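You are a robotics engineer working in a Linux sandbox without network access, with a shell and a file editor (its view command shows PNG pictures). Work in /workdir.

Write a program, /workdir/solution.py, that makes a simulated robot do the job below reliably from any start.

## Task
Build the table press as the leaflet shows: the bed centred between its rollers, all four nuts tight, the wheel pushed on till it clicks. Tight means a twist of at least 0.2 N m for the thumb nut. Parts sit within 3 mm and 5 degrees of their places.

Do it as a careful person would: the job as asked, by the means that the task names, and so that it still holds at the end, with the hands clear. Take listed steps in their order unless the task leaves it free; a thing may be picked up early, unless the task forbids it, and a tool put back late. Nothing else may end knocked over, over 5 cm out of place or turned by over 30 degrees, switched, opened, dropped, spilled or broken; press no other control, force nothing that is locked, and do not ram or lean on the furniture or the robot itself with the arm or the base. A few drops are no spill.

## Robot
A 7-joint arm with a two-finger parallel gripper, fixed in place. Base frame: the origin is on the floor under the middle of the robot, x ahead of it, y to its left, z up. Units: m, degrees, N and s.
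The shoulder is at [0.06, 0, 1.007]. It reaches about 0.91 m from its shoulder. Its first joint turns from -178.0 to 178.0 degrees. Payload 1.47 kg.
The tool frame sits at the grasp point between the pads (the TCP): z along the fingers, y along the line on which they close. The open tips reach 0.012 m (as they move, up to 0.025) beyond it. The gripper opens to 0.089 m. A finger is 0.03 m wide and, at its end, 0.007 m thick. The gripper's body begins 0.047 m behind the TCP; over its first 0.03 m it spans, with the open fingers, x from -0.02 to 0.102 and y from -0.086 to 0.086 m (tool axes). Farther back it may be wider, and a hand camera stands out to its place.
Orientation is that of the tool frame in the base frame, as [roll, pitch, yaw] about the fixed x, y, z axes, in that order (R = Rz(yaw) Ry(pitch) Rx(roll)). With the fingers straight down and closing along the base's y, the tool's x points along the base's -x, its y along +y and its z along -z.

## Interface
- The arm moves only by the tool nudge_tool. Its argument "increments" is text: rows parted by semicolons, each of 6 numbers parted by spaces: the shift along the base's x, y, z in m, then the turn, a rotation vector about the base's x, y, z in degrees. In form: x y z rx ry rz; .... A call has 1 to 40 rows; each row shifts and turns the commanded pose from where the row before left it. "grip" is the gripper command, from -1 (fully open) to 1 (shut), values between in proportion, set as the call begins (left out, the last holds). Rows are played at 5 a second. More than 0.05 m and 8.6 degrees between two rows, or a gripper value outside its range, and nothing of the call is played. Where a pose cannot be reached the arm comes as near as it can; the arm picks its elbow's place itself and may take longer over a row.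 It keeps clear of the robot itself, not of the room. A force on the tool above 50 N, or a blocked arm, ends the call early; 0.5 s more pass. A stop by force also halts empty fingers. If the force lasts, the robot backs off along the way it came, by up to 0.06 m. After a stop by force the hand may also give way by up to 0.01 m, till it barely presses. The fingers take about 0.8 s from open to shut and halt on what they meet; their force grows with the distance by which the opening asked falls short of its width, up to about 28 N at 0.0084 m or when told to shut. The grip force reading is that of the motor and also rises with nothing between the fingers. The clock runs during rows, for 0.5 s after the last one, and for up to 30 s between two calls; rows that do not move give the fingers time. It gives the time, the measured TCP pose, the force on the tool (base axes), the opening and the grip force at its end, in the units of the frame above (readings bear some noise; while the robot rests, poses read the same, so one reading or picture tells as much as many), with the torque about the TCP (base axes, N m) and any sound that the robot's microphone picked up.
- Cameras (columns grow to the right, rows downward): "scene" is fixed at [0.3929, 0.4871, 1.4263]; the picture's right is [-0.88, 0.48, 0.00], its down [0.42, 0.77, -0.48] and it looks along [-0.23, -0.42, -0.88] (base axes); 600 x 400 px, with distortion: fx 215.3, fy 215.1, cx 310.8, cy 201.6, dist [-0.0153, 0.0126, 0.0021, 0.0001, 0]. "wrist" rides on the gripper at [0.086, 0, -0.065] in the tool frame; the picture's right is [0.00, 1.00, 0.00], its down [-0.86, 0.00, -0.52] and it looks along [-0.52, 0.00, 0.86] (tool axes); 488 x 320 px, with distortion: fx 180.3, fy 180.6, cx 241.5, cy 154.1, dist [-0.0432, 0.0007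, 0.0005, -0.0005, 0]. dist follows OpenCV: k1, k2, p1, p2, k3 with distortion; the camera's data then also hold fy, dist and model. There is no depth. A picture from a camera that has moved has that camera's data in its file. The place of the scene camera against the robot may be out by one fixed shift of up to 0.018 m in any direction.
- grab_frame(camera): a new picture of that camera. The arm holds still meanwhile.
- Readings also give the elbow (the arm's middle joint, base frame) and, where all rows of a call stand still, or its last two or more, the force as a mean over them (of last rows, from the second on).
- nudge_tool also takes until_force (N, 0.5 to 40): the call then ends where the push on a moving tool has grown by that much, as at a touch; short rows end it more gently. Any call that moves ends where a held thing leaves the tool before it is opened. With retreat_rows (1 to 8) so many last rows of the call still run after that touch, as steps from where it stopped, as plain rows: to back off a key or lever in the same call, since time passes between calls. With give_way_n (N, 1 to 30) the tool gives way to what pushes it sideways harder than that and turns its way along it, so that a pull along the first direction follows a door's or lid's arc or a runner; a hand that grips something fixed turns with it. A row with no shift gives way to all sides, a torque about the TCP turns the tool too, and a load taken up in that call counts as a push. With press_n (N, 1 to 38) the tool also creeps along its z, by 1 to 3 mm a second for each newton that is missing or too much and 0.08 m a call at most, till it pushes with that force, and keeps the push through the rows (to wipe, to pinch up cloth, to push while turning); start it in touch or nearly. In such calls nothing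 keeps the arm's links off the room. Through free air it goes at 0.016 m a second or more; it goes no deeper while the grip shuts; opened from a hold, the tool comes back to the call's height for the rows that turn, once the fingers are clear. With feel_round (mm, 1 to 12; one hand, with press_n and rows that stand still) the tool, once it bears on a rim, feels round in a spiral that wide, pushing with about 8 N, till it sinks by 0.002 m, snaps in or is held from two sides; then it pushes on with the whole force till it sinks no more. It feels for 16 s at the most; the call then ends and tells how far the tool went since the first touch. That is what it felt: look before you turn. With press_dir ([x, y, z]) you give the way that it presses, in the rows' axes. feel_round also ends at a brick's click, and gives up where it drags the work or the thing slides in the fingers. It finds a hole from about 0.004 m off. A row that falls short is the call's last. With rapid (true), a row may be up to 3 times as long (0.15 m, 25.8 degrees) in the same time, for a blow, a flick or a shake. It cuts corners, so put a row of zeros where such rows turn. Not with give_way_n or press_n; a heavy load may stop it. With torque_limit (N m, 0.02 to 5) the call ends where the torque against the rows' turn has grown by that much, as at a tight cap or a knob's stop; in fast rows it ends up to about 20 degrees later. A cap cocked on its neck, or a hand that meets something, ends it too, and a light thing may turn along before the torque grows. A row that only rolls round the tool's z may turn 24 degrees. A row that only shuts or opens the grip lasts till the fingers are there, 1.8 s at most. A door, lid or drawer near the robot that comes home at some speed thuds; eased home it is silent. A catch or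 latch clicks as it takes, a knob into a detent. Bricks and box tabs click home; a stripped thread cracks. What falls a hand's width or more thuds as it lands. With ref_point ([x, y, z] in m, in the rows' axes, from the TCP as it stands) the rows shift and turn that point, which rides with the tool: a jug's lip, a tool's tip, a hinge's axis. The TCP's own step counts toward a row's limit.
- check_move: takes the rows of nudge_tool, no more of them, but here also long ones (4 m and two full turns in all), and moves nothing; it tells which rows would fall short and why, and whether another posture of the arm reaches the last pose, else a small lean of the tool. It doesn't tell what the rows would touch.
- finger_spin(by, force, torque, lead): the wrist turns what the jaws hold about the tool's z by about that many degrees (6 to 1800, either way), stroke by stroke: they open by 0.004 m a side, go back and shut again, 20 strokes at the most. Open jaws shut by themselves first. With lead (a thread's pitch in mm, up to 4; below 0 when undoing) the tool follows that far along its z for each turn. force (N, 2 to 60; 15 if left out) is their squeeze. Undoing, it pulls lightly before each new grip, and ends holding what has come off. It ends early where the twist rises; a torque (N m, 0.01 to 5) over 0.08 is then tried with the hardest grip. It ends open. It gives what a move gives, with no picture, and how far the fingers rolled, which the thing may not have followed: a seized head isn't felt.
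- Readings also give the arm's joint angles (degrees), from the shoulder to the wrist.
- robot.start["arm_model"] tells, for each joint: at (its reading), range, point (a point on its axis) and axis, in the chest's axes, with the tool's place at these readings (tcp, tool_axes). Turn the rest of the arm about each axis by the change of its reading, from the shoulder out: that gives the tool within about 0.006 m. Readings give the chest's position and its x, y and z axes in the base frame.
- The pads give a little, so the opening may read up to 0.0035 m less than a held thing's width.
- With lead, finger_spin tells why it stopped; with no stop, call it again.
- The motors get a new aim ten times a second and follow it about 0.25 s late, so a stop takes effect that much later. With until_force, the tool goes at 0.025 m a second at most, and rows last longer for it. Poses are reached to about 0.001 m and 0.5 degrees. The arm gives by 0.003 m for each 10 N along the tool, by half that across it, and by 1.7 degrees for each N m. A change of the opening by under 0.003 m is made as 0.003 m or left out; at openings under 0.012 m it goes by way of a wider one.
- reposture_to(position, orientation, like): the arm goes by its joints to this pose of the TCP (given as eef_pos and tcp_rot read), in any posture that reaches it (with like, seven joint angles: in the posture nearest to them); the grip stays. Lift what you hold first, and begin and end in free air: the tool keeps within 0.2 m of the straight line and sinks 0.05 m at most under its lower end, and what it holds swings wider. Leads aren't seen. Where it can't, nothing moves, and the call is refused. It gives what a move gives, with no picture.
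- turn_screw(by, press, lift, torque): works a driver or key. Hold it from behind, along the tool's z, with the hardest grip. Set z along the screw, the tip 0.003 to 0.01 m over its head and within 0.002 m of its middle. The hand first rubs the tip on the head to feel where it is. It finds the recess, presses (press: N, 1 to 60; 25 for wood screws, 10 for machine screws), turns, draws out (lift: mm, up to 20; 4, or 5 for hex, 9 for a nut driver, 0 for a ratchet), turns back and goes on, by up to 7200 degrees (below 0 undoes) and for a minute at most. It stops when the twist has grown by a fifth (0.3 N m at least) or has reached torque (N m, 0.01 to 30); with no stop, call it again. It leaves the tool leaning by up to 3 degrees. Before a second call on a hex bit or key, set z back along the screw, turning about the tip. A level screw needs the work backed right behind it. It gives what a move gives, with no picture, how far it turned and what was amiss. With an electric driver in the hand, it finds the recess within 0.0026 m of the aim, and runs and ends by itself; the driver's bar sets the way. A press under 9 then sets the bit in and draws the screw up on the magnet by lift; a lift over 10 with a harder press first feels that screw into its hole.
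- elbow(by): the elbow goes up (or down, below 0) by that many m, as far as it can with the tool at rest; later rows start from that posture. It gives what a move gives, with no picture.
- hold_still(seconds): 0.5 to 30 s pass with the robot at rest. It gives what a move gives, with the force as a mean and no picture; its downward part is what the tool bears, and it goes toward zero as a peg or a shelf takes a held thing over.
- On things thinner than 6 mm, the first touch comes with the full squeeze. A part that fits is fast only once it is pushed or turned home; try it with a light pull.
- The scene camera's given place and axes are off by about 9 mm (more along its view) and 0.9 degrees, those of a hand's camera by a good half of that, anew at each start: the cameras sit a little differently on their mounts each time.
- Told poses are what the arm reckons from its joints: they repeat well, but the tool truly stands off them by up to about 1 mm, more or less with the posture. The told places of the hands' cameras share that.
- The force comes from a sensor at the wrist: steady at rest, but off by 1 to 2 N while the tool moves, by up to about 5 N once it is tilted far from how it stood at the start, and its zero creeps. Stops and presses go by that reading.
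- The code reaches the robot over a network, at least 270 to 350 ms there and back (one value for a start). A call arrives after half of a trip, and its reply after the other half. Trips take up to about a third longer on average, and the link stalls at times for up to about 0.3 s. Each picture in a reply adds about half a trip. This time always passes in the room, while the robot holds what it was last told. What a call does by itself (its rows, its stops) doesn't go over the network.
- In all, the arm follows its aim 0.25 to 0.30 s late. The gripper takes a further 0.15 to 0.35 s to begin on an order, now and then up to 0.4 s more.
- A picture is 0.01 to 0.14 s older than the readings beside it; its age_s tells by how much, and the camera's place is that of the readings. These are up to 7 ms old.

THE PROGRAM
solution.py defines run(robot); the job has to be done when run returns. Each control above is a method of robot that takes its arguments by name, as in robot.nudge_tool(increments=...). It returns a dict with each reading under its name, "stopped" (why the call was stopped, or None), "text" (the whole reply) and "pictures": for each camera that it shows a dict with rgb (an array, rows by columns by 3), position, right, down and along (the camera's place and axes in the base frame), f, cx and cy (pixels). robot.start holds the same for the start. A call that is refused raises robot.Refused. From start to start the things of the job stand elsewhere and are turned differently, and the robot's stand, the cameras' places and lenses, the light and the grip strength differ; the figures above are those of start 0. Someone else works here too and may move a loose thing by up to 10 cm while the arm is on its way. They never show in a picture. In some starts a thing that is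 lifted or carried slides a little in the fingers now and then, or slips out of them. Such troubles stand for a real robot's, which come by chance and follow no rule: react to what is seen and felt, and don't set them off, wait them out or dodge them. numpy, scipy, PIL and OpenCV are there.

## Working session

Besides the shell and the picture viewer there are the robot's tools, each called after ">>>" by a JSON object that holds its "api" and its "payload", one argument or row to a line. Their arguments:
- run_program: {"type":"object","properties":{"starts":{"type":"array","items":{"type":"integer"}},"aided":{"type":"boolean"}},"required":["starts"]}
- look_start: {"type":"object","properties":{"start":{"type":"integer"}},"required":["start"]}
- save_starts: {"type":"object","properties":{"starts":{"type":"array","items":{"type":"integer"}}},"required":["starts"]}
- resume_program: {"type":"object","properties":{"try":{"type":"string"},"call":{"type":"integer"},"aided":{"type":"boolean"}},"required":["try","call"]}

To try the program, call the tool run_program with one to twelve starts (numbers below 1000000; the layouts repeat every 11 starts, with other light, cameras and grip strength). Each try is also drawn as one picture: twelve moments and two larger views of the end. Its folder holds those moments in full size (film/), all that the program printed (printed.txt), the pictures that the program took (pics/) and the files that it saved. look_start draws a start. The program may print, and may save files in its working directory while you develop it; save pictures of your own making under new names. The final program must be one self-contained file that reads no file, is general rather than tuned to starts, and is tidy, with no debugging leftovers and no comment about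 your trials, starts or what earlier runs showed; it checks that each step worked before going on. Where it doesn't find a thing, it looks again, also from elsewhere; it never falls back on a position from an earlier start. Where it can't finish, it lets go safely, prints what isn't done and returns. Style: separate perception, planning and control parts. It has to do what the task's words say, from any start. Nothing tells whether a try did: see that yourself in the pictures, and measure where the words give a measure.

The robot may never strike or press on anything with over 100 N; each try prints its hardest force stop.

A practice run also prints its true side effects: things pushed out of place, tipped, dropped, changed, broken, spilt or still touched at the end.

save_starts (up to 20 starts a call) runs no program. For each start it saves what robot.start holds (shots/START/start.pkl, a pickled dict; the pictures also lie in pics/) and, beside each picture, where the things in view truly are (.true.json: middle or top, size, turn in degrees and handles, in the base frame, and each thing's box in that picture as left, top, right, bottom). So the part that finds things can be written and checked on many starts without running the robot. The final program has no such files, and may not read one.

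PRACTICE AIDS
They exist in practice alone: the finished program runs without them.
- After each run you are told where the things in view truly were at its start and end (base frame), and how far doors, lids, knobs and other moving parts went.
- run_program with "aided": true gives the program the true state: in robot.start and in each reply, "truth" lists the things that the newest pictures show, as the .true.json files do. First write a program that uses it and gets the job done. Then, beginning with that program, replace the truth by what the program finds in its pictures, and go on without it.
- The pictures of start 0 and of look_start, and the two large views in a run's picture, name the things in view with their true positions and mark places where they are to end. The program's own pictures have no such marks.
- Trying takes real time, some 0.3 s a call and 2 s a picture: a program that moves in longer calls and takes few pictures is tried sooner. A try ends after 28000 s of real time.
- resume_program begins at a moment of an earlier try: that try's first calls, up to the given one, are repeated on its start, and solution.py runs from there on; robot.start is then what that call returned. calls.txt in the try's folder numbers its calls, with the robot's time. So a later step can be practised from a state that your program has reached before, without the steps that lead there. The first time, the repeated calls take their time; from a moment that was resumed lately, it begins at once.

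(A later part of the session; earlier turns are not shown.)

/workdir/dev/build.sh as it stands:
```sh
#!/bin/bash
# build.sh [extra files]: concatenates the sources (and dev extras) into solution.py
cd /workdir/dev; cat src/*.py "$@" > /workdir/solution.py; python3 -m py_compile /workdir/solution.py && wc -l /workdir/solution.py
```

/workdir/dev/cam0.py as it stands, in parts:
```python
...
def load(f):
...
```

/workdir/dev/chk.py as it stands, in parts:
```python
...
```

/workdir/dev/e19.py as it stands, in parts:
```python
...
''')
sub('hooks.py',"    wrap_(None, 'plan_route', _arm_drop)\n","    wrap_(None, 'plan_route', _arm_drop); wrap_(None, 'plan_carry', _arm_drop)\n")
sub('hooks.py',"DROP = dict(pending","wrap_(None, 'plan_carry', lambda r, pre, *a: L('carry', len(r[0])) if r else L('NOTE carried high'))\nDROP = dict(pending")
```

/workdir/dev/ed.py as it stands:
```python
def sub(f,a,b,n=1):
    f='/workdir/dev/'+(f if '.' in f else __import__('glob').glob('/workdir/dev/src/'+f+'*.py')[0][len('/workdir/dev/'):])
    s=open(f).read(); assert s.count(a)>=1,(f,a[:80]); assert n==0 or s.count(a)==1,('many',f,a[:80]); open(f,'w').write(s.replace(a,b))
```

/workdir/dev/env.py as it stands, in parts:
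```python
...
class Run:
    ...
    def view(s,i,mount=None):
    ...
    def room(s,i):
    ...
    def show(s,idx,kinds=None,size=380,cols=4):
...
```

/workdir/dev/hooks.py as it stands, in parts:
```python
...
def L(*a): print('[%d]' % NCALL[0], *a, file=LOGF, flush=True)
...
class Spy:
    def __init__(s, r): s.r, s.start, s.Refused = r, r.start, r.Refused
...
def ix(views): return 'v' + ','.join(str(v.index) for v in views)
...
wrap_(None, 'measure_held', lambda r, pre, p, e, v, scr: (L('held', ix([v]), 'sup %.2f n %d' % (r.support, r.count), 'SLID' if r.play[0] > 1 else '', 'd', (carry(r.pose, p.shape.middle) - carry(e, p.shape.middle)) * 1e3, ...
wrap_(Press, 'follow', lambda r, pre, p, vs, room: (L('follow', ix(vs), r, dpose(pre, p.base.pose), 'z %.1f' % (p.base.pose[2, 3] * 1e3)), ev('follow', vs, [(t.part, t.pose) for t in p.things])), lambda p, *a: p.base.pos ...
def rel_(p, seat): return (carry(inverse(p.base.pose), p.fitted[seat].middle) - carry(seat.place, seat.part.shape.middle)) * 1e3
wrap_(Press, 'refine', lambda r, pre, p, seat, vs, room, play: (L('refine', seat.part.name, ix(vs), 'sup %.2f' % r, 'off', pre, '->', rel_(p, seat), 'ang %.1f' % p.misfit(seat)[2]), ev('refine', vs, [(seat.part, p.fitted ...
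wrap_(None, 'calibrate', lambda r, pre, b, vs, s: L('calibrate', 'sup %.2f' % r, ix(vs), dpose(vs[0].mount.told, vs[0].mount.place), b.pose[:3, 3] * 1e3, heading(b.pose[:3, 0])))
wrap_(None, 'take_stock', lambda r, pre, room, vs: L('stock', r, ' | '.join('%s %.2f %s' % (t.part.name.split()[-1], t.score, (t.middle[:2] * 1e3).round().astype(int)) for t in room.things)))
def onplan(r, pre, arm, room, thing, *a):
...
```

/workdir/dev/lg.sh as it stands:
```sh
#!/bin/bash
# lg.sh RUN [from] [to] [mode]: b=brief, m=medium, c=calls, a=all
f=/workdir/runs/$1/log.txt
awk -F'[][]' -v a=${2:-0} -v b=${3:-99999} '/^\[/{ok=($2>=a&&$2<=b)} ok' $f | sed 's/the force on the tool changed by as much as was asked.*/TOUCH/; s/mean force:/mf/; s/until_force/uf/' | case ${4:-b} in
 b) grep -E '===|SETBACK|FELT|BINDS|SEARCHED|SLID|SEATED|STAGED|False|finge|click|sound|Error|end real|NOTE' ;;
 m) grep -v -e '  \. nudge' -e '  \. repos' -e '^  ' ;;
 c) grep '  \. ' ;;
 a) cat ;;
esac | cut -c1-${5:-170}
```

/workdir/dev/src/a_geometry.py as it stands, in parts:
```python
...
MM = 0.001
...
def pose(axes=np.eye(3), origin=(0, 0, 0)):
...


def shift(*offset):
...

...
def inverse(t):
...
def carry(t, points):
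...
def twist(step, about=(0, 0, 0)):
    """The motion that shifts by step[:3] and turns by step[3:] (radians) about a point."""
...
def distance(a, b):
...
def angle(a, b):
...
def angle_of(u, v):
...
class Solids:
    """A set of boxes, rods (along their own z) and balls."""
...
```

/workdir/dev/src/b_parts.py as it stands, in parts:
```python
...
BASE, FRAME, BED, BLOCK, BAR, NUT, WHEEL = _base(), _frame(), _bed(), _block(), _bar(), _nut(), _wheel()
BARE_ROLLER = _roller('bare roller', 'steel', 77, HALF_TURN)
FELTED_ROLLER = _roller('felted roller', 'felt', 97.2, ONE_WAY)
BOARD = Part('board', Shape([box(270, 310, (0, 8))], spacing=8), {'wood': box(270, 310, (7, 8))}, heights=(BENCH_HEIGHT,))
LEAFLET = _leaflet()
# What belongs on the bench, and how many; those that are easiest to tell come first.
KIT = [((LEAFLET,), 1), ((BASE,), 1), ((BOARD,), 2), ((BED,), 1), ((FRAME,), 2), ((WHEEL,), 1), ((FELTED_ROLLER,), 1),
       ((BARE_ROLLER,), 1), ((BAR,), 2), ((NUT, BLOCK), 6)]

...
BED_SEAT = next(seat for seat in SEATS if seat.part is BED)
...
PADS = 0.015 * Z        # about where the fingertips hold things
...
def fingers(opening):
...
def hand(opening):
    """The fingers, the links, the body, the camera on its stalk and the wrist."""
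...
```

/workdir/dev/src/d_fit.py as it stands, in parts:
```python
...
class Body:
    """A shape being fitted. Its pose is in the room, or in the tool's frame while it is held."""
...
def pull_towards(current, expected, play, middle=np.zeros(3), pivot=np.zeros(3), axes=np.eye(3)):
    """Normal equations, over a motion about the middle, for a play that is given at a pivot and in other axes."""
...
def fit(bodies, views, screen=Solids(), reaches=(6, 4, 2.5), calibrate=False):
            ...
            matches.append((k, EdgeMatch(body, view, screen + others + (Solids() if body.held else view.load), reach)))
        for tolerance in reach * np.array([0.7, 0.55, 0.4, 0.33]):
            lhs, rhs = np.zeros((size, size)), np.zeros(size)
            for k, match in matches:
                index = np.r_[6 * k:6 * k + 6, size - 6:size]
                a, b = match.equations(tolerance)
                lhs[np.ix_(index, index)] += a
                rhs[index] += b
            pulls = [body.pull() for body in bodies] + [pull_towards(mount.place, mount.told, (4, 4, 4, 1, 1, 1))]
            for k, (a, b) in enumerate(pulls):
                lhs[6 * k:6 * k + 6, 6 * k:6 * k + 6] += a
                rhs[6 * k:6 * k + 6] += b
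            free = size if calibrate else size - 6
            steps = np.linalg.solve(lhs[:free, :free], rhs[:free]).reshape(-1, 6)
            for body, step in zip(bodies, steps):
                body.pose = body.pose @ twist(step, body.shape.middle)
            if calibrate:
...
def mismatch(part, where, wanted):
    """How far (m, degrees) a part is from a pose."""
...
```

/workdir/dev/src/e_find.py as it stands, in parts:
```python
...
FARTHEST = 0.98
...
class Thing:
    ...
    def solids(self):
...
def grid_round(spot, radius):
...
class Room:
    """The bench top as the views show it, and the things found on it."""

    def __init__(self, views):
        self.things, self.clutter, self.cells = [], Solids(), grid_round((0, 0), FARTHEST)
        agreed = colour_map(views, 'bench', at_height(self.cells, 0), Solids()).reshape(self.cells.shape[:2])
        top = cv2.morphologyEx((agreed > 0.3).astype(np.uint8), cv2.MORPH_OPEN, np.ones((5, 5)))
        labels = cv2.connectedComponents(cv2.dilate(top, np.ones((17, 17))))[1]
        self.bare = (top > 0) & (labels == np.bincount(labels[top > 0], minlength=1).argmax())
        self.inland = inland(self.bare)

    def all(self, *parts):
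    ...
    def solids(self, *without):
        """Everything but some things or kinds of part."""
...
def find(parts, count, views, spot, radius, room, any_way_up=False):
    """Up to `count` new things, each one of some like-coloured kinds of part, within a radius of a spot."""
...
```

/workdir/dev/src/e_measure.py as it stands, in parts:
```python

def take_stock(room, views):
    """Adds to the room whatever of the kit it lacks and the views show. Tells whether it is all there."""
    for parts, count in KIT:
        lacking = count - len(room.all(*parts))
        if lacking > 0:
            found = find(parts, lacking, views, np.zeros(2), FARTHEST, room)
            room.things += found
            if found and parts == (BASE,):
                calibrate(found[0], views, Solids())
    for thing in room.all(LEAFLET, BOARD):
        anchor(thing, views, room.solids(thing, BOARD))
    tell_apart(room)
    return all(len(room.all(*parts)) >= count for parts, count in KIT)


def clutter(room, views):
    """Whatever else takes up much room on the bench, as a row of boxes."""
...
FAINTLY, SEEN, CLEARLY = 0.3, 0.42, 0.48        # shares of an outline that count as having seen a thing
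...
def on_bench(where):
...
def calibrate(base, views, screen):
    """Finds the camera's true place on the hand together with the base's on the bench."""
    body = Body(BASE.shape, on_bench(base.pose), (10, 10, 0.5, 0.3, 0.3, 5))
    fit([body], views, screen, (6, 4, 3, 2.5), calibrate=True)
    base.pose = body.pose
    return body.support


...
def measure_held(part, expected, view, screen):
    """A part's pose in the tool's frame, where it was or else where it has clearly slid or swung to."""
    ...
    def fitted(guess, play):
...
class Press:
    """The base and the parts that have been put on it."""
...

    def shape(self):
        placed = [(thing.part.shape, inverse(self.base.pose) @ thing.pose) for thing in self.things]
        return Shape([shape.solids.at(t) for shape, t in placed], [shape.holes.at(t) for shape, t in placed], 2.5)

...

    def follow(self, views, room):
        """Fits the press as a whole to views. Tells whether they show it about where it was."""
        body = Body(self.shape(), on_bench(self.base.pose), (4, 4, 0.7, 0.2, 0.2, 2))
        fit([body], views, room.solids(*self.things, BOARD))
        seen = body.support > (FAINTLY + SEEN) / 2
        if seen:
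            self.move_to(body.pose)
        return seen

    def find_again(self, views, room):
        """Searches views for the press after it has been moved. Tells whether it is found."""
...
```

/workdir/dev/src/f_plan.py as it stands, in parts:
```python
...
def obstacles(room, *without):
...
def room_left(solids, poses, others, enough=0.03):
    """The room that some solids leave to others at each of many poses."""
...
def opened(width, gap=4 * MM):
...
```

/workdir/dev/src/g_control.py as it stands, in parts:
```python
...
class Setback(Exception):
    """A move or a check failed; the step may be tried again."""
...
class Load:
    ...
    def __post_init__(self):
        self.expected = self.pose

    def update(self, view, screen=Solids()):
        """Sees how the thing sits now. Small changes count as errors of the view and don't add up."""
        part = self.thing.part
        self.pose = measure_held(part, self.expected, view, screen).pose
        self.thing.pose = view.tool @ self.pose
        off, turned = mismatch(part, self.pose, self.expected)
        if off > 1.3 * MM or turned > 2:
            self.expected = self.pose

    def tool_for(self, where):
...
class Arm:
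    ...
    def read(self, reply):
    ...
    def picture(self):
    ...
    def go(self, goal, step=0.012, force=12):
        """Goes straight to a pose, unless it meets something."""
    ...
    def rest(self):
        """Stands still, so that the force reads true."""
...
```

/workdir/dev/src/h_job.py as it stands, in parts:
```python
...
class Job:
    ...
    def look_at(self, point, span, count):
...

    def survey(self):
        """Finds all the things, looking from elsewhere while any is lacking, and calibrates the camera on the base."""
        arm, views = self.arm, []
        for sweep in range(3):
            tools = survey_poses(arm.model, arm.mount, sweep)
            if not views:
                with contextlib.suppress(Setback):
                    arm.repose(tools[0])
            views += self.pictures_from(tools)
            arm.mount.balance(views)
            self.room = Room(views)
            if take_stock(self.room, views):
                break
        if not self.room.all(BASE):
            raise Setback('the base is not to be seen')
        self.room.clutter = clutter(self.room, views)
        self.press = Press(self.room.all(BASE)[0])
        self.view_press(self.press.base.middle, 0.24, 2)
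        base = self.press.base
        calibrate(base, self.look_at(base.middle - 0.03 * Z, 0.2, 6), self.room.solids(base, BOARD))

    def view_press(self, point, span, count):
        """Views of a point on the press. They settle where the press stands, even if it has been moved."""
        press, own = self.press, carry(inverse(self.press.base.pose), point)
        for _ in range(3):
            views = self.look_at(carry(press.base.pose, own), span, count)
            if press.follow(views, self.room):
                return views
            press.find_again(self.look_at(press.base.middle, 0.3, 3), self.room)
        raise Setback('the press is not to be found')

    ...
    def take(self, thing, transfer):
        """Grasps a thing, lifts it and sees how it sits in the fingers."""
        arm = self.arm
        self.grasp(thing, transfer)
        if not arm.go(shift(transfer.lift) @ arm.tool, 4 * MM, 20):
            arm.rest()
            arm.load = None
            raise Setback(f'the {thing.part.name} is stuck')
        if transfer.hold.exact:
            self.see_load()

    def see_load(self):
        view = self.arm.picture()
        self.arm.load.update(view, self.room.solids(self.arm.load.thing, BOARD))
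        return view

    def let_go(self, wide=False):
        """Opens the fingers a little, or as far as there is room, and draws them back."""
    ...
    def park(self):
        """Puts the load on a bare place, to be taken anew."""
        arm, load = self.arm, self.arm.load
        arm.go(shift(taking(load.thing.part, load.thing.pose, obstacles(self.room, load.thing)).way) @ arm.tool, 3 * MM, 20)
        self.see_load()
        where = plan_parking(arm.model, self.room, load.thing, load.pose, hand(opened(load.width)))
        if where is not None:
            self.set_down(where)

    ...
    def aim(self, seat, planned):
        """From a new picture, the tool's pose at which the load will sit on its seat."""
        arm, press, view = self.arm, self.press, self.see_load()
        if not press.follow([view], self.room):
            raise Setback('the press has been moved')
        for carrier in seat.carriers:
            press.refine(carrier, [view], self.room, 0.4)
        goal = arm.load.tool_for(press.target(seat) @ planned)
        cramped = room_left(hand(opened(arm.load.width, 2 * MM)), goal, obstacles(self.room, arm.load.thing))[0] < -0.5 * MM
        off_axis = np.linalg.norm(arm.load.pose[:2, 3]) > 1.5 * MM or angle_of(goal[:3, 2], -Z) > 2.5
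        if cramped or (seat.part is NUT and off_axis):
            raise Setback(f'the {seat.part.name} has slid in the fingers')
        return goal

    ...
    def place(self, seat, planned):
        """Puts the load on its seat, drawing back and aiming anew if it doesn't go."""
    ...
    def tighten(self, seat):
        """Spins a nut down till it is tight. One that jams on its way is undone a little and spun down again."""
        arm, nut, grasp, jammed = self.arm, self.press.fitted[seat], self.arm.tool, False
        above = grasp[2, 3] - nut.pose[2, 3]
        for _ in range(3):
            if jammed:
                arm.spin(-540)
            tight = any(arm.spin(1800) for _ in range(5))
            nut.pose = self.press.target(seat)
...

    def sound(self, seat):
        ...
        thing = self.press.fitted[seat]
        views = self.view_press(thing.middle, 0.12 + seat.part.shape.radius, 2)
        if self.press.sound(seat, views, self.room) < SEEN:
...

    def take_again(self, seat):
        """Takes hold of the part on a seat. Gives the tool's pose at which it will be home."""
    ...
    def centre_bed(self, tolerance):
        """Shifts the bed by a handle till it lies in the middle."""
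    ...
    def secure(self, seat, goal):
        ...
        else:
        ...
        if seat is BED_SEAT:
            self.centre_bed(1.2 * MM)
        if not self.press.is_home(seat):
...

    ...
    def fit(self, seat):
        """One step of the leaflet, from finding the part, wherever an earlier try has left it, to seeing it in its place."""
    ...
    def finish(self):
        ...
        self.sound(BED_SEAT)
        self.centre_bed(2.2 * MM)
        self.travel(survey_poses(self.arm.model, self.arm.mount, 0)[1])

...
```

```bash
cd /workdir/dev; python3 - <<'E'
from ed import sub
sub('d_',"pull_towards(mount.place, mount.told, (4, 4, 4, 1, 1, 1))","pull_towards(mount.place, mount.told, (4, 4, 8, 0.4, 0.4, 0.4))")
sub('e_m','''def take_stock(room, views):
    """Adds to the room whatever of the kit it lacks and the views show. Tells whether it is all there."""
    for parts, count in KIT:
        lacking = count - len(room.all(*parts))
        if lacking > 0:
            found = find(parts, lacking, views, np.zeros(2), FARTHEST, room)
            room.things += found
            if found and parts == (BASE,):
                calibrate(found[0], views, Solids())
''','''def take_stock(room, views, kit):
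    """Adds to the room whatever of a kit it lacks and the views show. Tells whether it is all there."""
    for parts, count in kit:
        lacking = count - len(room.all(*parts))
        if lacking > 0:
            room.things += find(parts, lacking, views, np.zeros(2), FARTHEST, room)
''')
sub('e_m',"for parts, count in KIT)\n","for parts, count in kit)\n")
sub('e_m','''    """Finds the camera's true place on the hand together with the base's on the bench."""
    body = Body(BASE.shape, on_bench(base.pose), (10, 10, 0.5, 0.3, 0.3, 5))
    fit([body], views, screen, (6, 4, 3, 2.5), calibrate=True)
    base.pose = body.pose
    return body.support
''','''    """Finds the camera's true place on the hand together with the base's on the bench. Tells whether they agree."""
    mount = views[0].mount
    for reaches in ((18, 13, 9, 6, 4), (4, 3, 2.5)):
        body, = fit([Body(BASE.shape, on_bench(base.pose), (10, 10, 0.5, 0.3, 0.3, 5))], views, screen, reaches, calibrate=True)
        base.pose = body.pose
    if body.support < SEEN:
        mount.place = mount.told.copy()
    return body.support >= SEEN
''')
sub('h_','''    def survey(self):
        """Finds all the things, looking from elsewhere while any is lacking, and calibrates the camera on the base."""
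''','''    def study_base(self):
        """Calibrates the camera on views from all round the base."""
        self.press = Press(self.room.all(BASE)[0])
        base = self.press.base
        for _ in range(3):
            views = self.look_at(base.middle - 0.03 * Z, 0.2, 6)
            if calibrate(base, views, self.room.solids(base, BOARD)):
                return
            self.press.find_again(views, self.room)
        raise Setback('the base is not to be made out')

    def survey(self):
        """Finds the base and then all the other things, looking from elsewhere while any is lacking."""
''')
sub('h_','''            if take_stock(self.room, views):
                break
        if not self.room.all(BASE):
            raise Setback('the base is not to be seen')
        self.room.clutter = clutter(self.room, views)
        self.press = Press(self.room.all(BASE)[0])
        self.view_press(self.press.base.middle, 0.24, 2)
        base = self.press.base
        calibrate(base, self.look_at(base.middle - 0.03 * Z, 0.2, 6), self.room.solids(base, BOARD))
''','''            take_stock(self.room, views, LANDMARKS)
            if self.room.all(BASE):
                self.study_base()
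                if take_stock(self.room, views, KIT):
                    break
        if not self.room.all(BASE):
            raise Setback('the base is not to be seen')
        self.room.clutter = clutter(self.room, views)
''')
sub('b_',"""KIT = [((LEAFLET,), 1), ((BASE,), 1), ((BOARD,), 2), ((BED,), 1), ((FRAME,), 2), ((WHEEL,), 1), ((FELTED_ROLLER,), 1),
       ((BARE_ROLLER,), 1), ((BAR,), 2), ((NUT, BLOCK), 6)]""","""LANDMARKS = [((LEAFLET,), 1), ((BASE,), 1)]
KIT = [*LANDMARKS, ((BOARD,), 2), ((BED,), 1), ((FRAME,), 2), ((WHEEL,), 1), ((FELTED_ROLLER,), 1), ((BARE_ROLLER,), 1),
       ((BAR,), 2), ((NUT, BLOCK), 6)]""")
sub('hooks.py',"lambda r, pre, room, vs: L('stock'","lambda r, pre, room, vs, kit: L('stock'")
sub('hooks.py',"L('calibrate', 'sup %.2f' % r,","L('calibrate', r,")
E
grep -h 'calibrate' ../runs/02[2-5]*/log.txt | grep -E 'v1[0-9],|v3[0-9]' | awk '{print $4}' | sort | head -5 | tr '\n' ' '
cat > t43.py <<'E'
from env import *
import re
np.set_printoptions(precision=1)
rng=np.random.default_rng(int(sys.argv[1]))
for n in sys.argv[2:]:
    R=Run(n); L=open(R.dir+'/log.txt').read(); ix=[int(x) for x in re.findall(r'calibrate sup [\d.]+ v([\d,]+)',L)[-1].split(',')]
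    j=ix[-1]+1; m=R.view(j).mount; good=m.place.copy(); K0=R.room(j); B=K0.all(BASE)[0]; V=[R.view(i,m) for i in ix]; S=[R.view(i,m) for i in range(9)]
    for k in range(2):
        m.told=good@twist(np.r_[rng.normal(size=3)*[5,5,0]*MM+[0,0,.02*(-1)**k],np.radians(rng.normal(size=3)*0.5)]); m.place=m.told.copy()
        K=Room(S); ok=take_stock(K,S,LANDMARKS)
        if not K.all(BASE): print(n,'NO BASE',ok); continue
        b=K.all(BASE)[0]; d0=distance(b.pose,B.pose)*1e3; a0=angle(b.pose,B.pose); r=calibrate(b,V,K.solids(b,BOARD))
        if not r: P=Press(b); print('again',P.find_again(V,K),end=' '); r=calibrate(b,V,K.solids(b,BOARD))
        print(n,ok,'score %.2f first off %.0f mm %.0f deg'%(b.score,d0,a0),r,'mount err %.1f %.2f'%(distance(m.place,good)*1e3,angle(m.place,good)),'base %.1f'%(distance(b.pose,B.pose)*1e3),flush=True)
E
(python3 t43.py 1 025_start1{1,2,3,4} 024_start8 > /tmp/o1 &  python3 t43.py 2 025_start1{5,6,7,8} 024_start9 024_start10 > /tmp/o2; wait); cat /tmp/o1 /tmp/o2
```

```text
0.53 0.58 0.59 0.60 0.61 025_start11 True score 0.54 first off 21 mm 1 deg True mount err 0.1 0.04 base 0.1
025_start11 True score 0.49 first off 11 mm 1 deg True mount err 0.2 0.04 base 0.1
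025_start12 True score 0.57 first off 20 mm 0 deg True mount err 0.2 0.05 base 0.1
025_start12 True score 0.54 first off 17 mm 2 deg True mount err 0.2 0.07 base 0.0
again False 025_start13 True score 0.43 first off 24 mm 4 deg True mount err 0.9 0.21 base 0.1
again False 025_start13 True score 0.46 first off 22 mm 1 deg True mount err 0.2 0.07 base 0.0
025_start14 True score 0.39 first off 8 mm 1 deg True mount err 0.2 0.06 base 0.0
025_start14 True score 0.52 first off 18 mm 1 deg True mount err 0.1 0.03 base 0.0
024_start8 True score 0.54 first off 17 mm 0 deg True mount err 0.0 0.03 base 0.0
024_start8 True score 0.58 first off 19 mm 1 deg True mount err 0.3 0.09 base 0.1
025_start15 True score 0.46 first off 14 mm 2 deg True mount err 0.2 0.04 base 0.1
025_start15 True score 0.50 first off 24 mm 0 deg True mount err 0.7 0.17 base 0.3
025_start16 True score 0.60 first off 22 mm 1 deg True mount err 0.3 0.11 base 0.1
025_start16 True score 0.56 first off 17 mm 1 deg True mount err 0.1 0.01 base 0.0
025_start17 True score 0.42 first off 19 mm 2 deg True mount err 0.2 0.04 base 0.0
025_start17 True score 0.36 first off 5 mm 2 deg True mount err 0.1 0.01 base 0.0
025_start18 True score 0.56 first off 19 mm 2 deg True mount err 0.0 0.04 base 0.0
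025_start18 True score 0.58 first off 18 mm 1 deg True mount err 0.1 0.04 base 0.0
024_start9 True score 0.49 first off 17 mm 2 deg True mount err 0.0 0.04 base 0.0
024_start9 True score 0.58 first off 20 mm 1 deg True mount err 0.1 0.03 base 0.1
024_start10 True score 0.50 first off 22 mm 1 deg True mount err 0.3 0.11 base 0.1
024_start10 True score 0.49 first off 19 mm 2 deg True mount err 0.4 0.15 base 0.1
```

```bash
cd /workdir/dev; python3 - <<'E'
from ed import sub
sub('e_f','''    def __init__(self, views):
        self.things, self.clutter, self.cells = [], Solids(), grid_round((0, 0), FARTHEST)''','''    def __init__(self, views, things=()):
        self.things, self.clutter, self.cells = list(things), Solids(), grid_round((0, 0), FARTHEST)''')
sub('h_','''                self.study_base()
''','''                self.study_base()
                self.room = Room(views, self.room.things)
''')
# load
sub('g_','''        self.expected = self.pose

    def update(self, view, screen=Solids()):
        """Sees how the thing sits now. Small changes count as errors of the view and don't add up."""
        part = self.thing.part
        self.pose = measure_held(part, self.expected, view, screen).pose
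        self.thing.pose = view.tool @ self.pose
        off, turned = mismatch(part, self.pose, self.expected)
        if off > 1.3 * MM or turned > 2:
            self.expected = self.pose
''','''        self.gripped = self.expected = self.pose

    def update(self, view, screen):
        """Sees how the thing sits now, and tells whether it could. Small changes count as errors and don't add up."""
        seen = measure_held(self.thing.part, self.expected, view, screen)
        self.pose, self.thing.pose = seen.pose, view.tool @ seen.pose
        off, turned = mismatch(self.thing.part, self.pose, self.expected)
        if off > 1.3 * MM or turned > 2:
            self.expected = self.pose
        return seen.support > 0.9 * FAINTLY or seen.count < 30

    @property
    def slid(self):
        """How far the thing has slid between the pads."""
        return float(np.linalg.norm(carry(self.pose @ inverse(self.gripped), PADS) - PADS))
''')
sub('h_','''        """Grasps a thing, lifts it and sees how it sits in the fingers."""
        arm = self.arm
        self.grasp(thing, transfer)
        if not arm.go(shift(transfer.lift) @ arm.tool, 4 * MM, 20):
            arm.rest()
            arm.load = None
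            raise Setback(f'the {thing.part.name} is stuck')
        if transfer.hold.exact:
            self.see_load()

    def see_load(self):
        view = self.arm.picture()
        self.arm.load.update(view, self.room.solids(self.arm.load.thing, BOARD))
        return view
''','''        """Grasps a thing and lifts it. If it is stuck or doesn't sit firmly in the fingers, puts it back."""
        arm = self.arm
        self.grasp(thing, transfer)
        taken = arm.tool
        lifted = arm.go(shift(transfer.lift) @ taken, 4 * MM, 20)
        if not lifted or (transfer.hold.exact and not (self.see_load(arm.picture()) and arm.load.slid < 7 * MM)):
            arm.go(taken, 2 * MM, 5 if lifted else 30)
            self.let_go()
            self.shunned.append(taken)
            raise Setback(f'the {thing.part.name} does not come up as it should')

    def see_load(self, view):
        return self.arm.load.update(view, self.room.solids(self.arm.load.thing, BOARD))
''')
sub('h_',"""3 * MM, 20)
        self.see_load()
""","""3 * MM, 20)
        self.see_load(arm.picture())
""")
sub('h_','''        arm, press, view = self.arm, self.press, self.see_load()
        if not press.follow([view], self.room):
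            raise Setback('the press has been moved')
''','''        arm, press, view = self.arm, self.press, self.arm.picture()
        if not self.see_load(view):
            raise Setback(f'the {seat.part.name} has swung in the fingers')
        if not press.follow([view], self.room):
            raise Setback('the press has been moved')
''')
sub('h_','''        cramped = room_left(hand(opened(arm.load.width, 2 * MM)), goal, obstacles(self.room, arm.load.thing))[0] < -0.5 * MM
        off_axis = np.linalg.norm(arm.load.pose[:2, 3]) > 1.5 * MM or angle_of(goal[:3, 2], -Z) > 2.5
        if cramped or (seat.part is NUT and off_axis):
''','''        if room_left(hand(opened(arm.load.width, 2 * MM)), goal, obstacles(self.room, arm.load.thing))[0] < -0.5 * MM:
''')
sub('h_','''        arm, nut, grasp, jammed = self.arm, self.press.fitted[seat], self.arm.tool, False
        above''','''        arm, nut = self.arm, self.press.fitted[seat]
        if np.linalg.norm(arm.load.pose[:2, 3]) > 1.2 * MM or arm.load.slid > 1.5 * MM or angle_of(arm.tool[:3, 2], -Z) > 2.5:
            self.let_go()
            self.take_again(seat)
        grasp, jammed = arm.tool, False
        above''')
sub('h_','''        """Spins a nut down till it is tight. One that jams on its way is undone a little and spun down again."""''',
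'''        """Spins a nut down, held by its middle, till it is tight. One that jams is undone a little and spun down again."""''')
# follow without the thing in doubt
sub('e_m','''    def shape(self):
        placed = [(thing.part.shape, inverse(self.base.pose) @ thing.pose) for thing in self.things]
''','''    def shape(self, without=None):
        placed = [(thing.part.shape, inverse(self.base.pose) @ thing.pose) for thing in self.things if thing is not without]
''')
sub('e_m','''    def follow(self, views, room):
        """Fits the press as a whole to views. Tells whether they show it about where it was."""
        body = Body(self.shape(), on_bench(self.base.pose), (4, 4, 0.7, 0.2, 0.2, 2))
        fit([body], views, room.solids(*self.things, BOARD))
''','''    def follow(self, views, room, doubtful=None):
        """Fits the press as a whole, but for a doubtful part, to views. Tells whether they show it about where it was."""
        body = Body(self.shape(doubtful), on_bench(self.base.pose), (4, 4, 0.7, 0.2, 0.2, 2))
        fit([body], views, room.solids(*(thing for thing in self.things if thing is not doubtful), BOARD))
''')
sub('h_',"def view_press(self, point, span, count):","def view_press(self, point, span, count, doubtful=None):")
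sub('h_',"if press.follow(views, self.room):\n                return views","if press.follow(views, self.room, doubtful):\n                return views")
sub('h_',"views = self.view_press(thing.middle, 0.12 + seat.part.shape.radius, 2)","views = self.view_press(thing.middle, 0.12 + seat.part.shape.radius, 4 if seat is BED_SEAT else 2, thing)")
sub('h_',"self.centre_bed(1.2 * MM)","self.centre_bed(0.9 * MM)")
sub('h_',"self.centre_bed(2.2 * MM)","self.centre_bed(1.8 * MM)")
sub('hooks.py',"lambda r, pre, p, vs, room: (L('follow'","lambda r, pre, p, vs, room, *a: (L('follow'")
E
./lg.sh 025_start14 0 9999 b 140 | grep -E 'SETBACK' ; n=$(grep -n 'met something' ../runs/025_start14/log.txt | cut -d: -f1); sed -n "$((n-12)),$((n+90))p" ../runs/025_start14/log.txt | grep -v -e 'nudge.*j7 -\?[0-9]* *$' | sed -E 's/ +/ /g; s/the force on the tool changed.*/TOUCH/' | cut -c1-150 | grep -v -e 'mean force' -e follow | head -24
```

```text
[314] SETBACK the fingers met something beside the bridge bar
[365] SETBACK no grasp suits the bridge bar
[309] recognise bridge bar True v80,81,82 score 0.62 at [320.23 328.35 748.13] up [ 1. -0. 0.04] moved [ 1.51 0.36 -1.04] 
[309] plan bridge bar STAGED cost 1.2 w26 tip [ 4. -3. 13.] lean 2/0 22.6s
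[312] still_there v83 [ 0.03 0.02 0.39 0.09 0.07 -0.04]
[314] . nudge 17 {'until_force': 5} t1020 [318.4 325.7 771.8] F [-0.2 -0.7 1.2] M [ 0.05 -0.04 0. ] w34.4 j3 -2 j7 11 stopped in row 17: TOUCH
[314] SETBACK the fingers met something beside the bridge bar
[327] recognise bridge bar True v86,87,88 score 0.55 at [418.62 483.98 760.23] up [ 0. -0. 1.] moved [ 1.71 -0.15 -0.19] 
[327] plan bridge bar final cost 1.1 w16 tip [0. 0. 2.] lean 0/0 0.4s
[330] still_there v89 [-0.14 -0.01 -0.16 0.12 -0.06 0.08]
[336] held v90 sup 0.69 n 176 d [-0.4 -0.17 0.22] [ 0.02 -0.29 -0.09]
[336] carry 52
[339] held v91 sup 0.67 n 176 d [-0.28 -0.07 -0.25] [ 0.02 -0.26 -0.25]
[341] held v92 sup 0.67 n 175 d [-0.24 -0.09 -0.34] [-0.01 -0.27 -0.26]
[344] . nudge 11 {'until_force': 3} t1114 [444.4 243.4 895.4] F [-0.7 -0.1 -0.6] M [ 0.04 0.03 -0.02] w16.0 j3 -25 j7 48 stopped in row 7: TOUCH
[346] FELT True after 1 taps; shift in tool [-0.46 -0.16 3.3 ]
[349] . nudge 9 {'until_force': 3} t1124 [444.4 244.3 872.8] F [-0.3 -0.3 0.5] M [ 0.06 -0.05 0. ] w16.0 j3 -24 j7 47 stopped in row 7: TOUCH
[349] slid in True bridge bar end off goal (base axes) [0.7 0.86 0.79] ang 0.1
[356] refine bridge bar v93,94 sup 0.68 off [0.68 0.84 0.79] -> [ 0.49 -0.18 -0.02] ang 0.8
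[356] refine bridge bar v93,94 sup 0.67 off [ 0.68 0.84 -0. ] -> [ 0.52 -0.16 -0.15] ang 0.4
[356] SEATED bridge bar [ 0.5 -0.2 -0. ] ang 0.8
[356] === seat 8 bridge bar real 1250s cpu 149s
[365] recognise bridge bar True v95,96,97,98 score 0.31 at [404.13 324.01 768.84] up [ 0.72 -0.01 -0.69] moved [83.63 -4.06 20.75] 
[365] plan bridge bar STAGED None 3.1s
[365] SETBACK no grasp suits the bridge bar
[382] recognise bridge bar False v101,102,103,104 score 0.31 at [404.13 324.01 768.84] up [ 0.72 -0.01 -0.69] moved [0. 0. 0.] 
```

```bash
cd /workdir/dev; ./lg.sh 025_start14 313 316 c 250 | sed -E 's/ +/ /g'; ./lg.sh 025_start14 382 450 m 170 | sed -E 's/ +/ /g' | grep -v -e follow -e held -e refine| head -12; python3 - <<'E'
from env import *
R=Run('025_start14'); R.show([81,83,95,96,97,98,101,102],size=370)
E
```

```text
[313] . nudge 3 {'uf': 6} t1016 [317.2 327.2 799.8] F [ 0. -0.1 0.5] M [ 0.04 -0.01 -0.01] w34.4 j3 4 j7 12 
[314] . nudge 17 {'uf': 5} t1020 [318.4 325.7 771.8] F [-0.2 -0.7 1.2] M [ 0.05 -0.04 0. ] w34.4 j3 -2 j7 11 stopped in row 17: TOUCH
[315] . nudge 12 {'uf': 12} t1024 [316.5 327.1 821.5] F [-0.1 -0.3 -0.1] M [ 0.06 -0.03 0. ] w34.4 j3 -1 j7 11 
[316] . nudge 7 {} t1026 [316.2 326.5 930.7] F [ 0.1 -0.4 -0.1] M [0.07 0. 0. ] w34.4 j3 -0 j7 10 
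[382] recognise bridge bar False v101,102,103,104 score 0.31 at [404.13 324.01 768.84] up [ 0.72 -0.01 -0.69] moved [0. 0. 0.] 
[393] sightings v105,106,107,108,109 [404.13 324.01 740. ] 0.16 0.56 [313 258 748] | 0.54 [313 258 748] | 0.54 [313 258 748] | 0.44 [315 256 742] | 0.40 [314 257 745]
[403] recognise bridge bar True v110,111,112,113 score 0.53 at [312.82 257.71 747.62] up [1. 0. 0.] moved [-0.24 -0.05 -0.11] 
[403] SEARCHED bridge bar -> bridge bar [312.82 257.71 747.62] up [1. 0. 0.] score 0.53 
[403] plan bridge bar STAGED cost 1.2 w26 tip [ 5. 0. 13.] lean 0/0 8.0s
[406] still_there v114 [-0.25 -0.19 0.01 0.02 0.03 -0.08]
[411] carry 64
[427] recognise bridge bar True v115,116,117,118 score 0.50 at [ 56.31 612.82 747.76] up [-1. 0. -0.] moved [-0.03 0.65 -0.59] 
[427] plan bridge bar final cost 8.4 w15 tip [-8. 0. 11.] lean 60/30 1.0s
[432] still_there v119 [-0.06 0.22 0. 0.03 0.05 -0.02]
[438] carry 123
[450] slid in True bridge bar end off goal (base axes) [-0.1 0.12 -0.02] ang 0.2
```

View /workdir/pics/a.png

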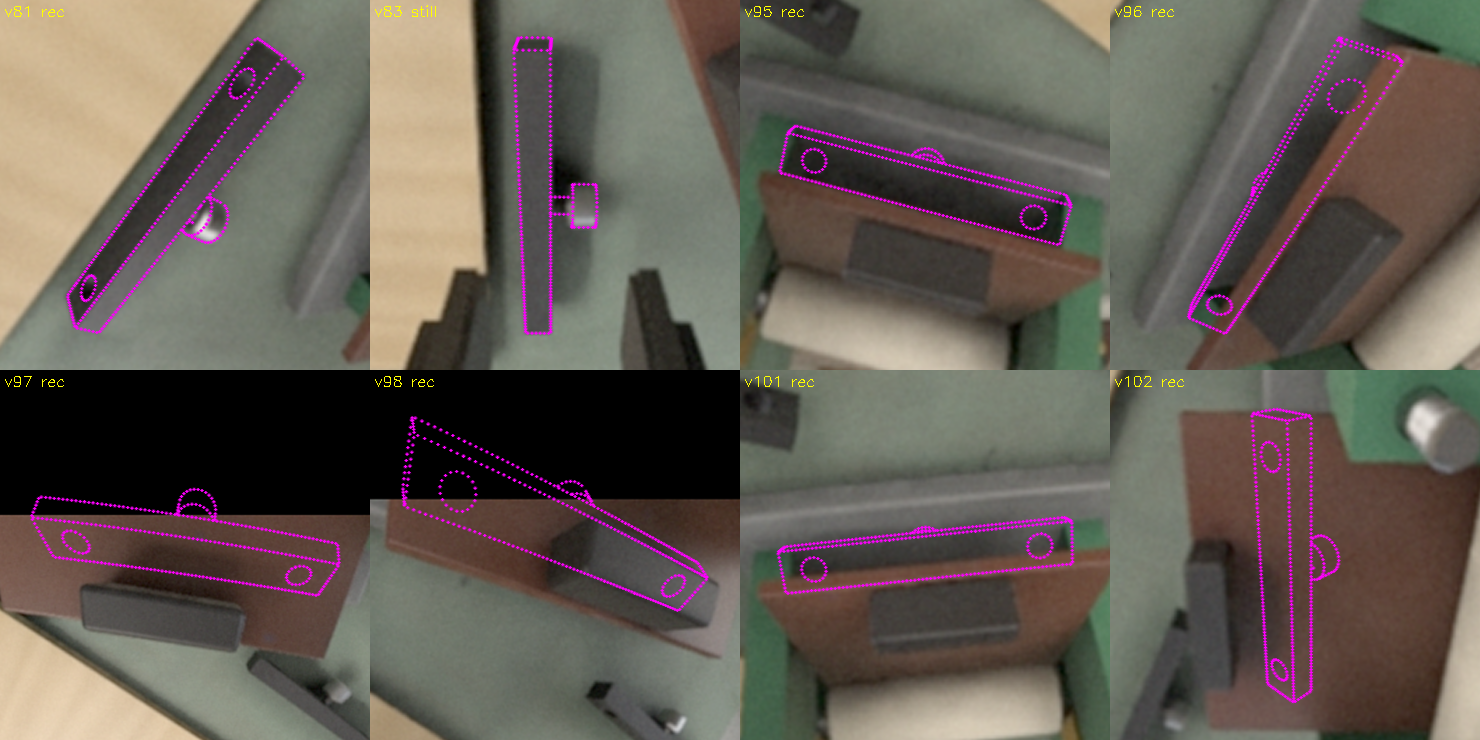

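```bash
cd /workdir/dev; ./lg.sh 025_start17 36 106 a 200 | sed -E 's/ +/ /g; s/j3.*j7 -?[0-9]+//; s/ mf .*//; s/ t[0-9]+ / /; s/nudge //; s/stopped in //' | grep -v -E '^\[(3[0-9]|4[0-9]|5[0-9]|6[7-9]|7[0-3]|9[6-9]|10[0-9])\] \.' | cut -c1-130; for r in ../runs/025*; do echo -n "$(basename $r) "; awk '/=== seat 0/,/=== seat 2/' $r/log.txt | grep -E 'BINDS|FELT|slid in' | sed -E 's/.*BINDS/B/; s/.*FELT (True|False) after ([0-9]+).*/F\2/; s/.*axes\)//; s/ +/ /g' | tr '\n' ' '; echo; done
```

```text
[39] calibrate sup 0.53 v11,12,13,14,15,16 [ 0.48 0.76 4.51 -0.29 0.18 -0.24] [376.62 379.15 740.11] 8.819654568333323
[39] === seat 0 side frame real 296s cpu 62s
[47] recognise side frame True v17,18,19 score 0.58 at [162.88 767.11 790.38] up [ 0.07 -0.09 0.99] moved [-0.56 -0.33 1.18] 
[47] plan side frame final cost 1.7 w16 tip [ 0. 7. 69.] lean 25/30 2.9s
[52] still_there v20 [ 0.56 0.27 -0.06 0.14 -0.09 -0.09]
[58] held v21 sup 0.71 n 111 d [-0.12 -0.26 -0.17] [ 1.02 -0.06 0.1 ]
[58] carry 70
[60] . 30 {'uf': 12} [311.8 363.1 985.4] F [-0.3 -0.2 -3.6] M [ 0.04 -0.03 -0.01] w16.0 
[61] held v22 sup 0.71 n 109 d [-0. -0.33 -0.06] [0.89 0.24 0.28]
[61] follow v22 True [ 0.88 0.27 -0.05 0.1 -0.12 0.02] z 740.1
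[62] . 10 {'uf': 4} [312.2 364.7 967. ] F [-0.6 -0.5 -3.2] M [ 0.05 -0.08 -0.03] w16.0  
[63] held v23 sup 0.70 n 109 d [ 0.02 -0.33 -0.06] [0.9 0.2 0.28]
[63] follow v23 True [-0.03 -0.01 -0.13 0.02 0.04 0.05] z 739.9
[64] . 3 {'uf': 4} [312.9 363.3 964. ] F [-0.2 0.1 -3.6] M [ 0. -0.03 0. ] w16.0  
[65] . 4 {} [312.8 363.2 963.9] F [-0.3 -0.2 -3.6] M [ 0.03 -0.02 -0.01] w16.0 
[66] . 11 {'uf': 3} [312.9 363.7 960.6] F [-0.5 -0.5 -2.5] M [0.08 0.01 0. ] w16.0  row 7: TOUCH
[74] . 8 {'uf': 3} [312. 363. 957.4] F [-1.2 -0.6 -3.4] M [ 0. 0.06 -0.04] w16.0  
[74] FELT True after 4 taps; shift in tool [-2.04 -1.06 2.5 ]
[75] . 4 {'uf': 3} [311.8 363.5 954.3] F [-0.5 -0.4 -3.5] M [ 0.07 0.03 -0.01] w16.0  
[76] . 40 {'uf': 3} [311.6 363.7 947.1] F [-0.6 -0.6 -2.6] M [-0.02 -0.06 -0.03] w16.0  row 5: TOUCH
[76] BINDS
[77] . 4 {} [311.5 364. 947.2] F [-0.5 -0.4 -3.3] M [ 0.05 -0.02 -0.02] w16.0 
[78] . 2 {} [311.6 364. 947.2] F [-0.5 -0.4 -3.4] M [ 0.05 -0.02 -0.02] w16.0  
[79] . 40 {'uf': 7} [311.7 363.8 947. ] F [-0.5 -0.8 -3.2] M [ 0.06 -0.01 -0.02] w16.0  row 4: TOUCH
[79] BINDS
[80] . 4 {} [311.6 364. 947.2] F [-0.7 -0.7 -3.5] M [ 0.07 0.01 -0.02] w16.0 
[81] . 2 {} [311.8 363.3 947.2] F [-1. -0.3 -3.2] M [ 0.06 0.04 -0.02] w16.0  
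[82] . 40 {'uf': 11} [311.6 364.2 946.6] F [-1.8 0.8 -3.1] M [0.13 0.09 0.03] w16.0  row 5: TOUCH
[82] BINDS
[83] . 4 {} [311.6 363.8 946.7] F [-1.6 1.6 -3.2] M [0.17 0.12 0.07] w16.0 
[84] . 2 {} [311.7 363.9 946.7] F [-0.5 -0.5 -3.7] M [ 0.11 -0.02 -0.02] w16.0  
[85] . 40 {'uf': 15} [311.6 365.7 944.9] F [-1.2 1.5 -3.4] M [0.26 0.08 0.01] w16.0  row 6: TOUCH
[85] BINDS
[86] . 4 {} [311.3 364.6 945.4] F [-0.8 3.5 -3.4] M [0.36 0.05 0. ] w16.0 
[87] . 2 {} [311.6 364.2 945.5] F [-0.8 1.5 -3. ] M [0.16 0.1 0.01] w16.0  
[88] . 40 {'uf': 19} [311.3 368.6 942. ] F [-0.8 2.2 -4.2] M [ 0.26 -0.01 -0.03] w16.0  row 8: TOUCH
[88] BINDS
[89] . 4 {} [311.3 368.6 942.1] F [-0.7 2.3 -4.3] M [0.24 0. 0. ] w16.0 
[90] . 2 {} [311.5 368.2 942.1] F [-1.1 1.6 -3.1] M [ 0.14 0.01 -0.05] w16.0  
[91] . 40 {'uf': 19} [312. 369. 941.] F [-0.5 -0.9 -3.1] M [ 0.23 0.01 -0.05] w16.0  row 7: TOUCH
[91] BINDS
[92] . 4 {} [311.3 368.8 941.1] F [-1.6 1.8 -4. ] M [ 0.28 0.1 -0.04] w16.0 
[93] . 2 {} [311.5 368.5 941.3] F [-1.3 1.3 -3.5] M [ 0.16 0.07 -0.04] w16.0  
[94] . 40 {'uf': 19} [311.1 365.8 859.9] F [-2.3 -6.4 -1.2] M [ 0.02 0.23 -0.14] w16.0  
[95] . 6 {'uf': 19} [311. 365.9 850.3] F [-1.5 -6.3 -1.7] M [ 0. 0.21 -0.11] w16.0  
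[96] slid in True side frame end off goal (base axes) [-1.16 2.94 -0.74] ang 2.0
[105] follow v24,25 True [ 0.56 -0.76 0.77 -0.17 -0.05 0.82] z 740.7
[105] refine side frame v24,25 sup 0.76 off [-1.75 4.42 -0.6 ] -> [-1.2 3.53 -0.44] ang 0.9
[105] refine side frame v24,25 sup 0.76 off [-1.75 4.42 -0.09] -> [-1.21 3.53 -0.41] ang 0.9
[105] SETBACK the side frame is off its seat
025_start11 B B B  [0.62 0.94 1.33] ang 0.9  [0.16 0.07 0.85] ang 0.2 
025_start12  [-0.41 0. 0.9 ] ang 0.2 B B  [0.4 0.54 1.55] ang 0.3 
025_start13  [ 0.13 -0.49 0.87] ang 0.1 B  [-0.56 -0.01 1.07] ang 0.3 
025_start14  [ 0.32 -0.33 1.42] ang 0.3 B B  [ 0.11 -0.55 0.91] ang 0.4 
025_start15  [-0.03 -0.2 0.56] ang 0.1  [-0.33 -0.13 -0.37] ang 0.6 
025_start16 F2 B B B  [-1.02 1.52 0.67] ang 0.3 B  [-0.45 -0.26 1.82] ang 0.3 
025_start17 F4 B B B B B B  [-1.16 2.94 -0.74] ang 2.0 B B B B  [0.13 1.35 0.71] ang 0.4 
025_start18 B B B  [ 1.02 -0.67 2.28] ang 0.2 B B B B B B B B B B  [ 1.27 0.68 100.78] ang 1.6  [0.4 0.27 0.86] ang 0.2 
```

```bash
cd /workdir/dev && ./build.sh hooks.py; python3 chk.py; wc -l src/*.py hooks.py; cat cfg.json; ls /workdir; ls /workdir/tries 2>/dev/null | tail -20
```

```text
2688 /workdir/solution.py
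   308 src/a_geometry.py
   198 src/b_parts.py
   146 src/c_camera.py
   198 src/d_fit.py
   229 src/e_find.py
   242 src/e_measure.py
   550 src/f_plan.py
   205 src/g_control.py
   462 src/h_job.py
   150 hooks.py
  2688 total
{}
__pycache__
dev
pics
runs
shots
solution.py
start0
```

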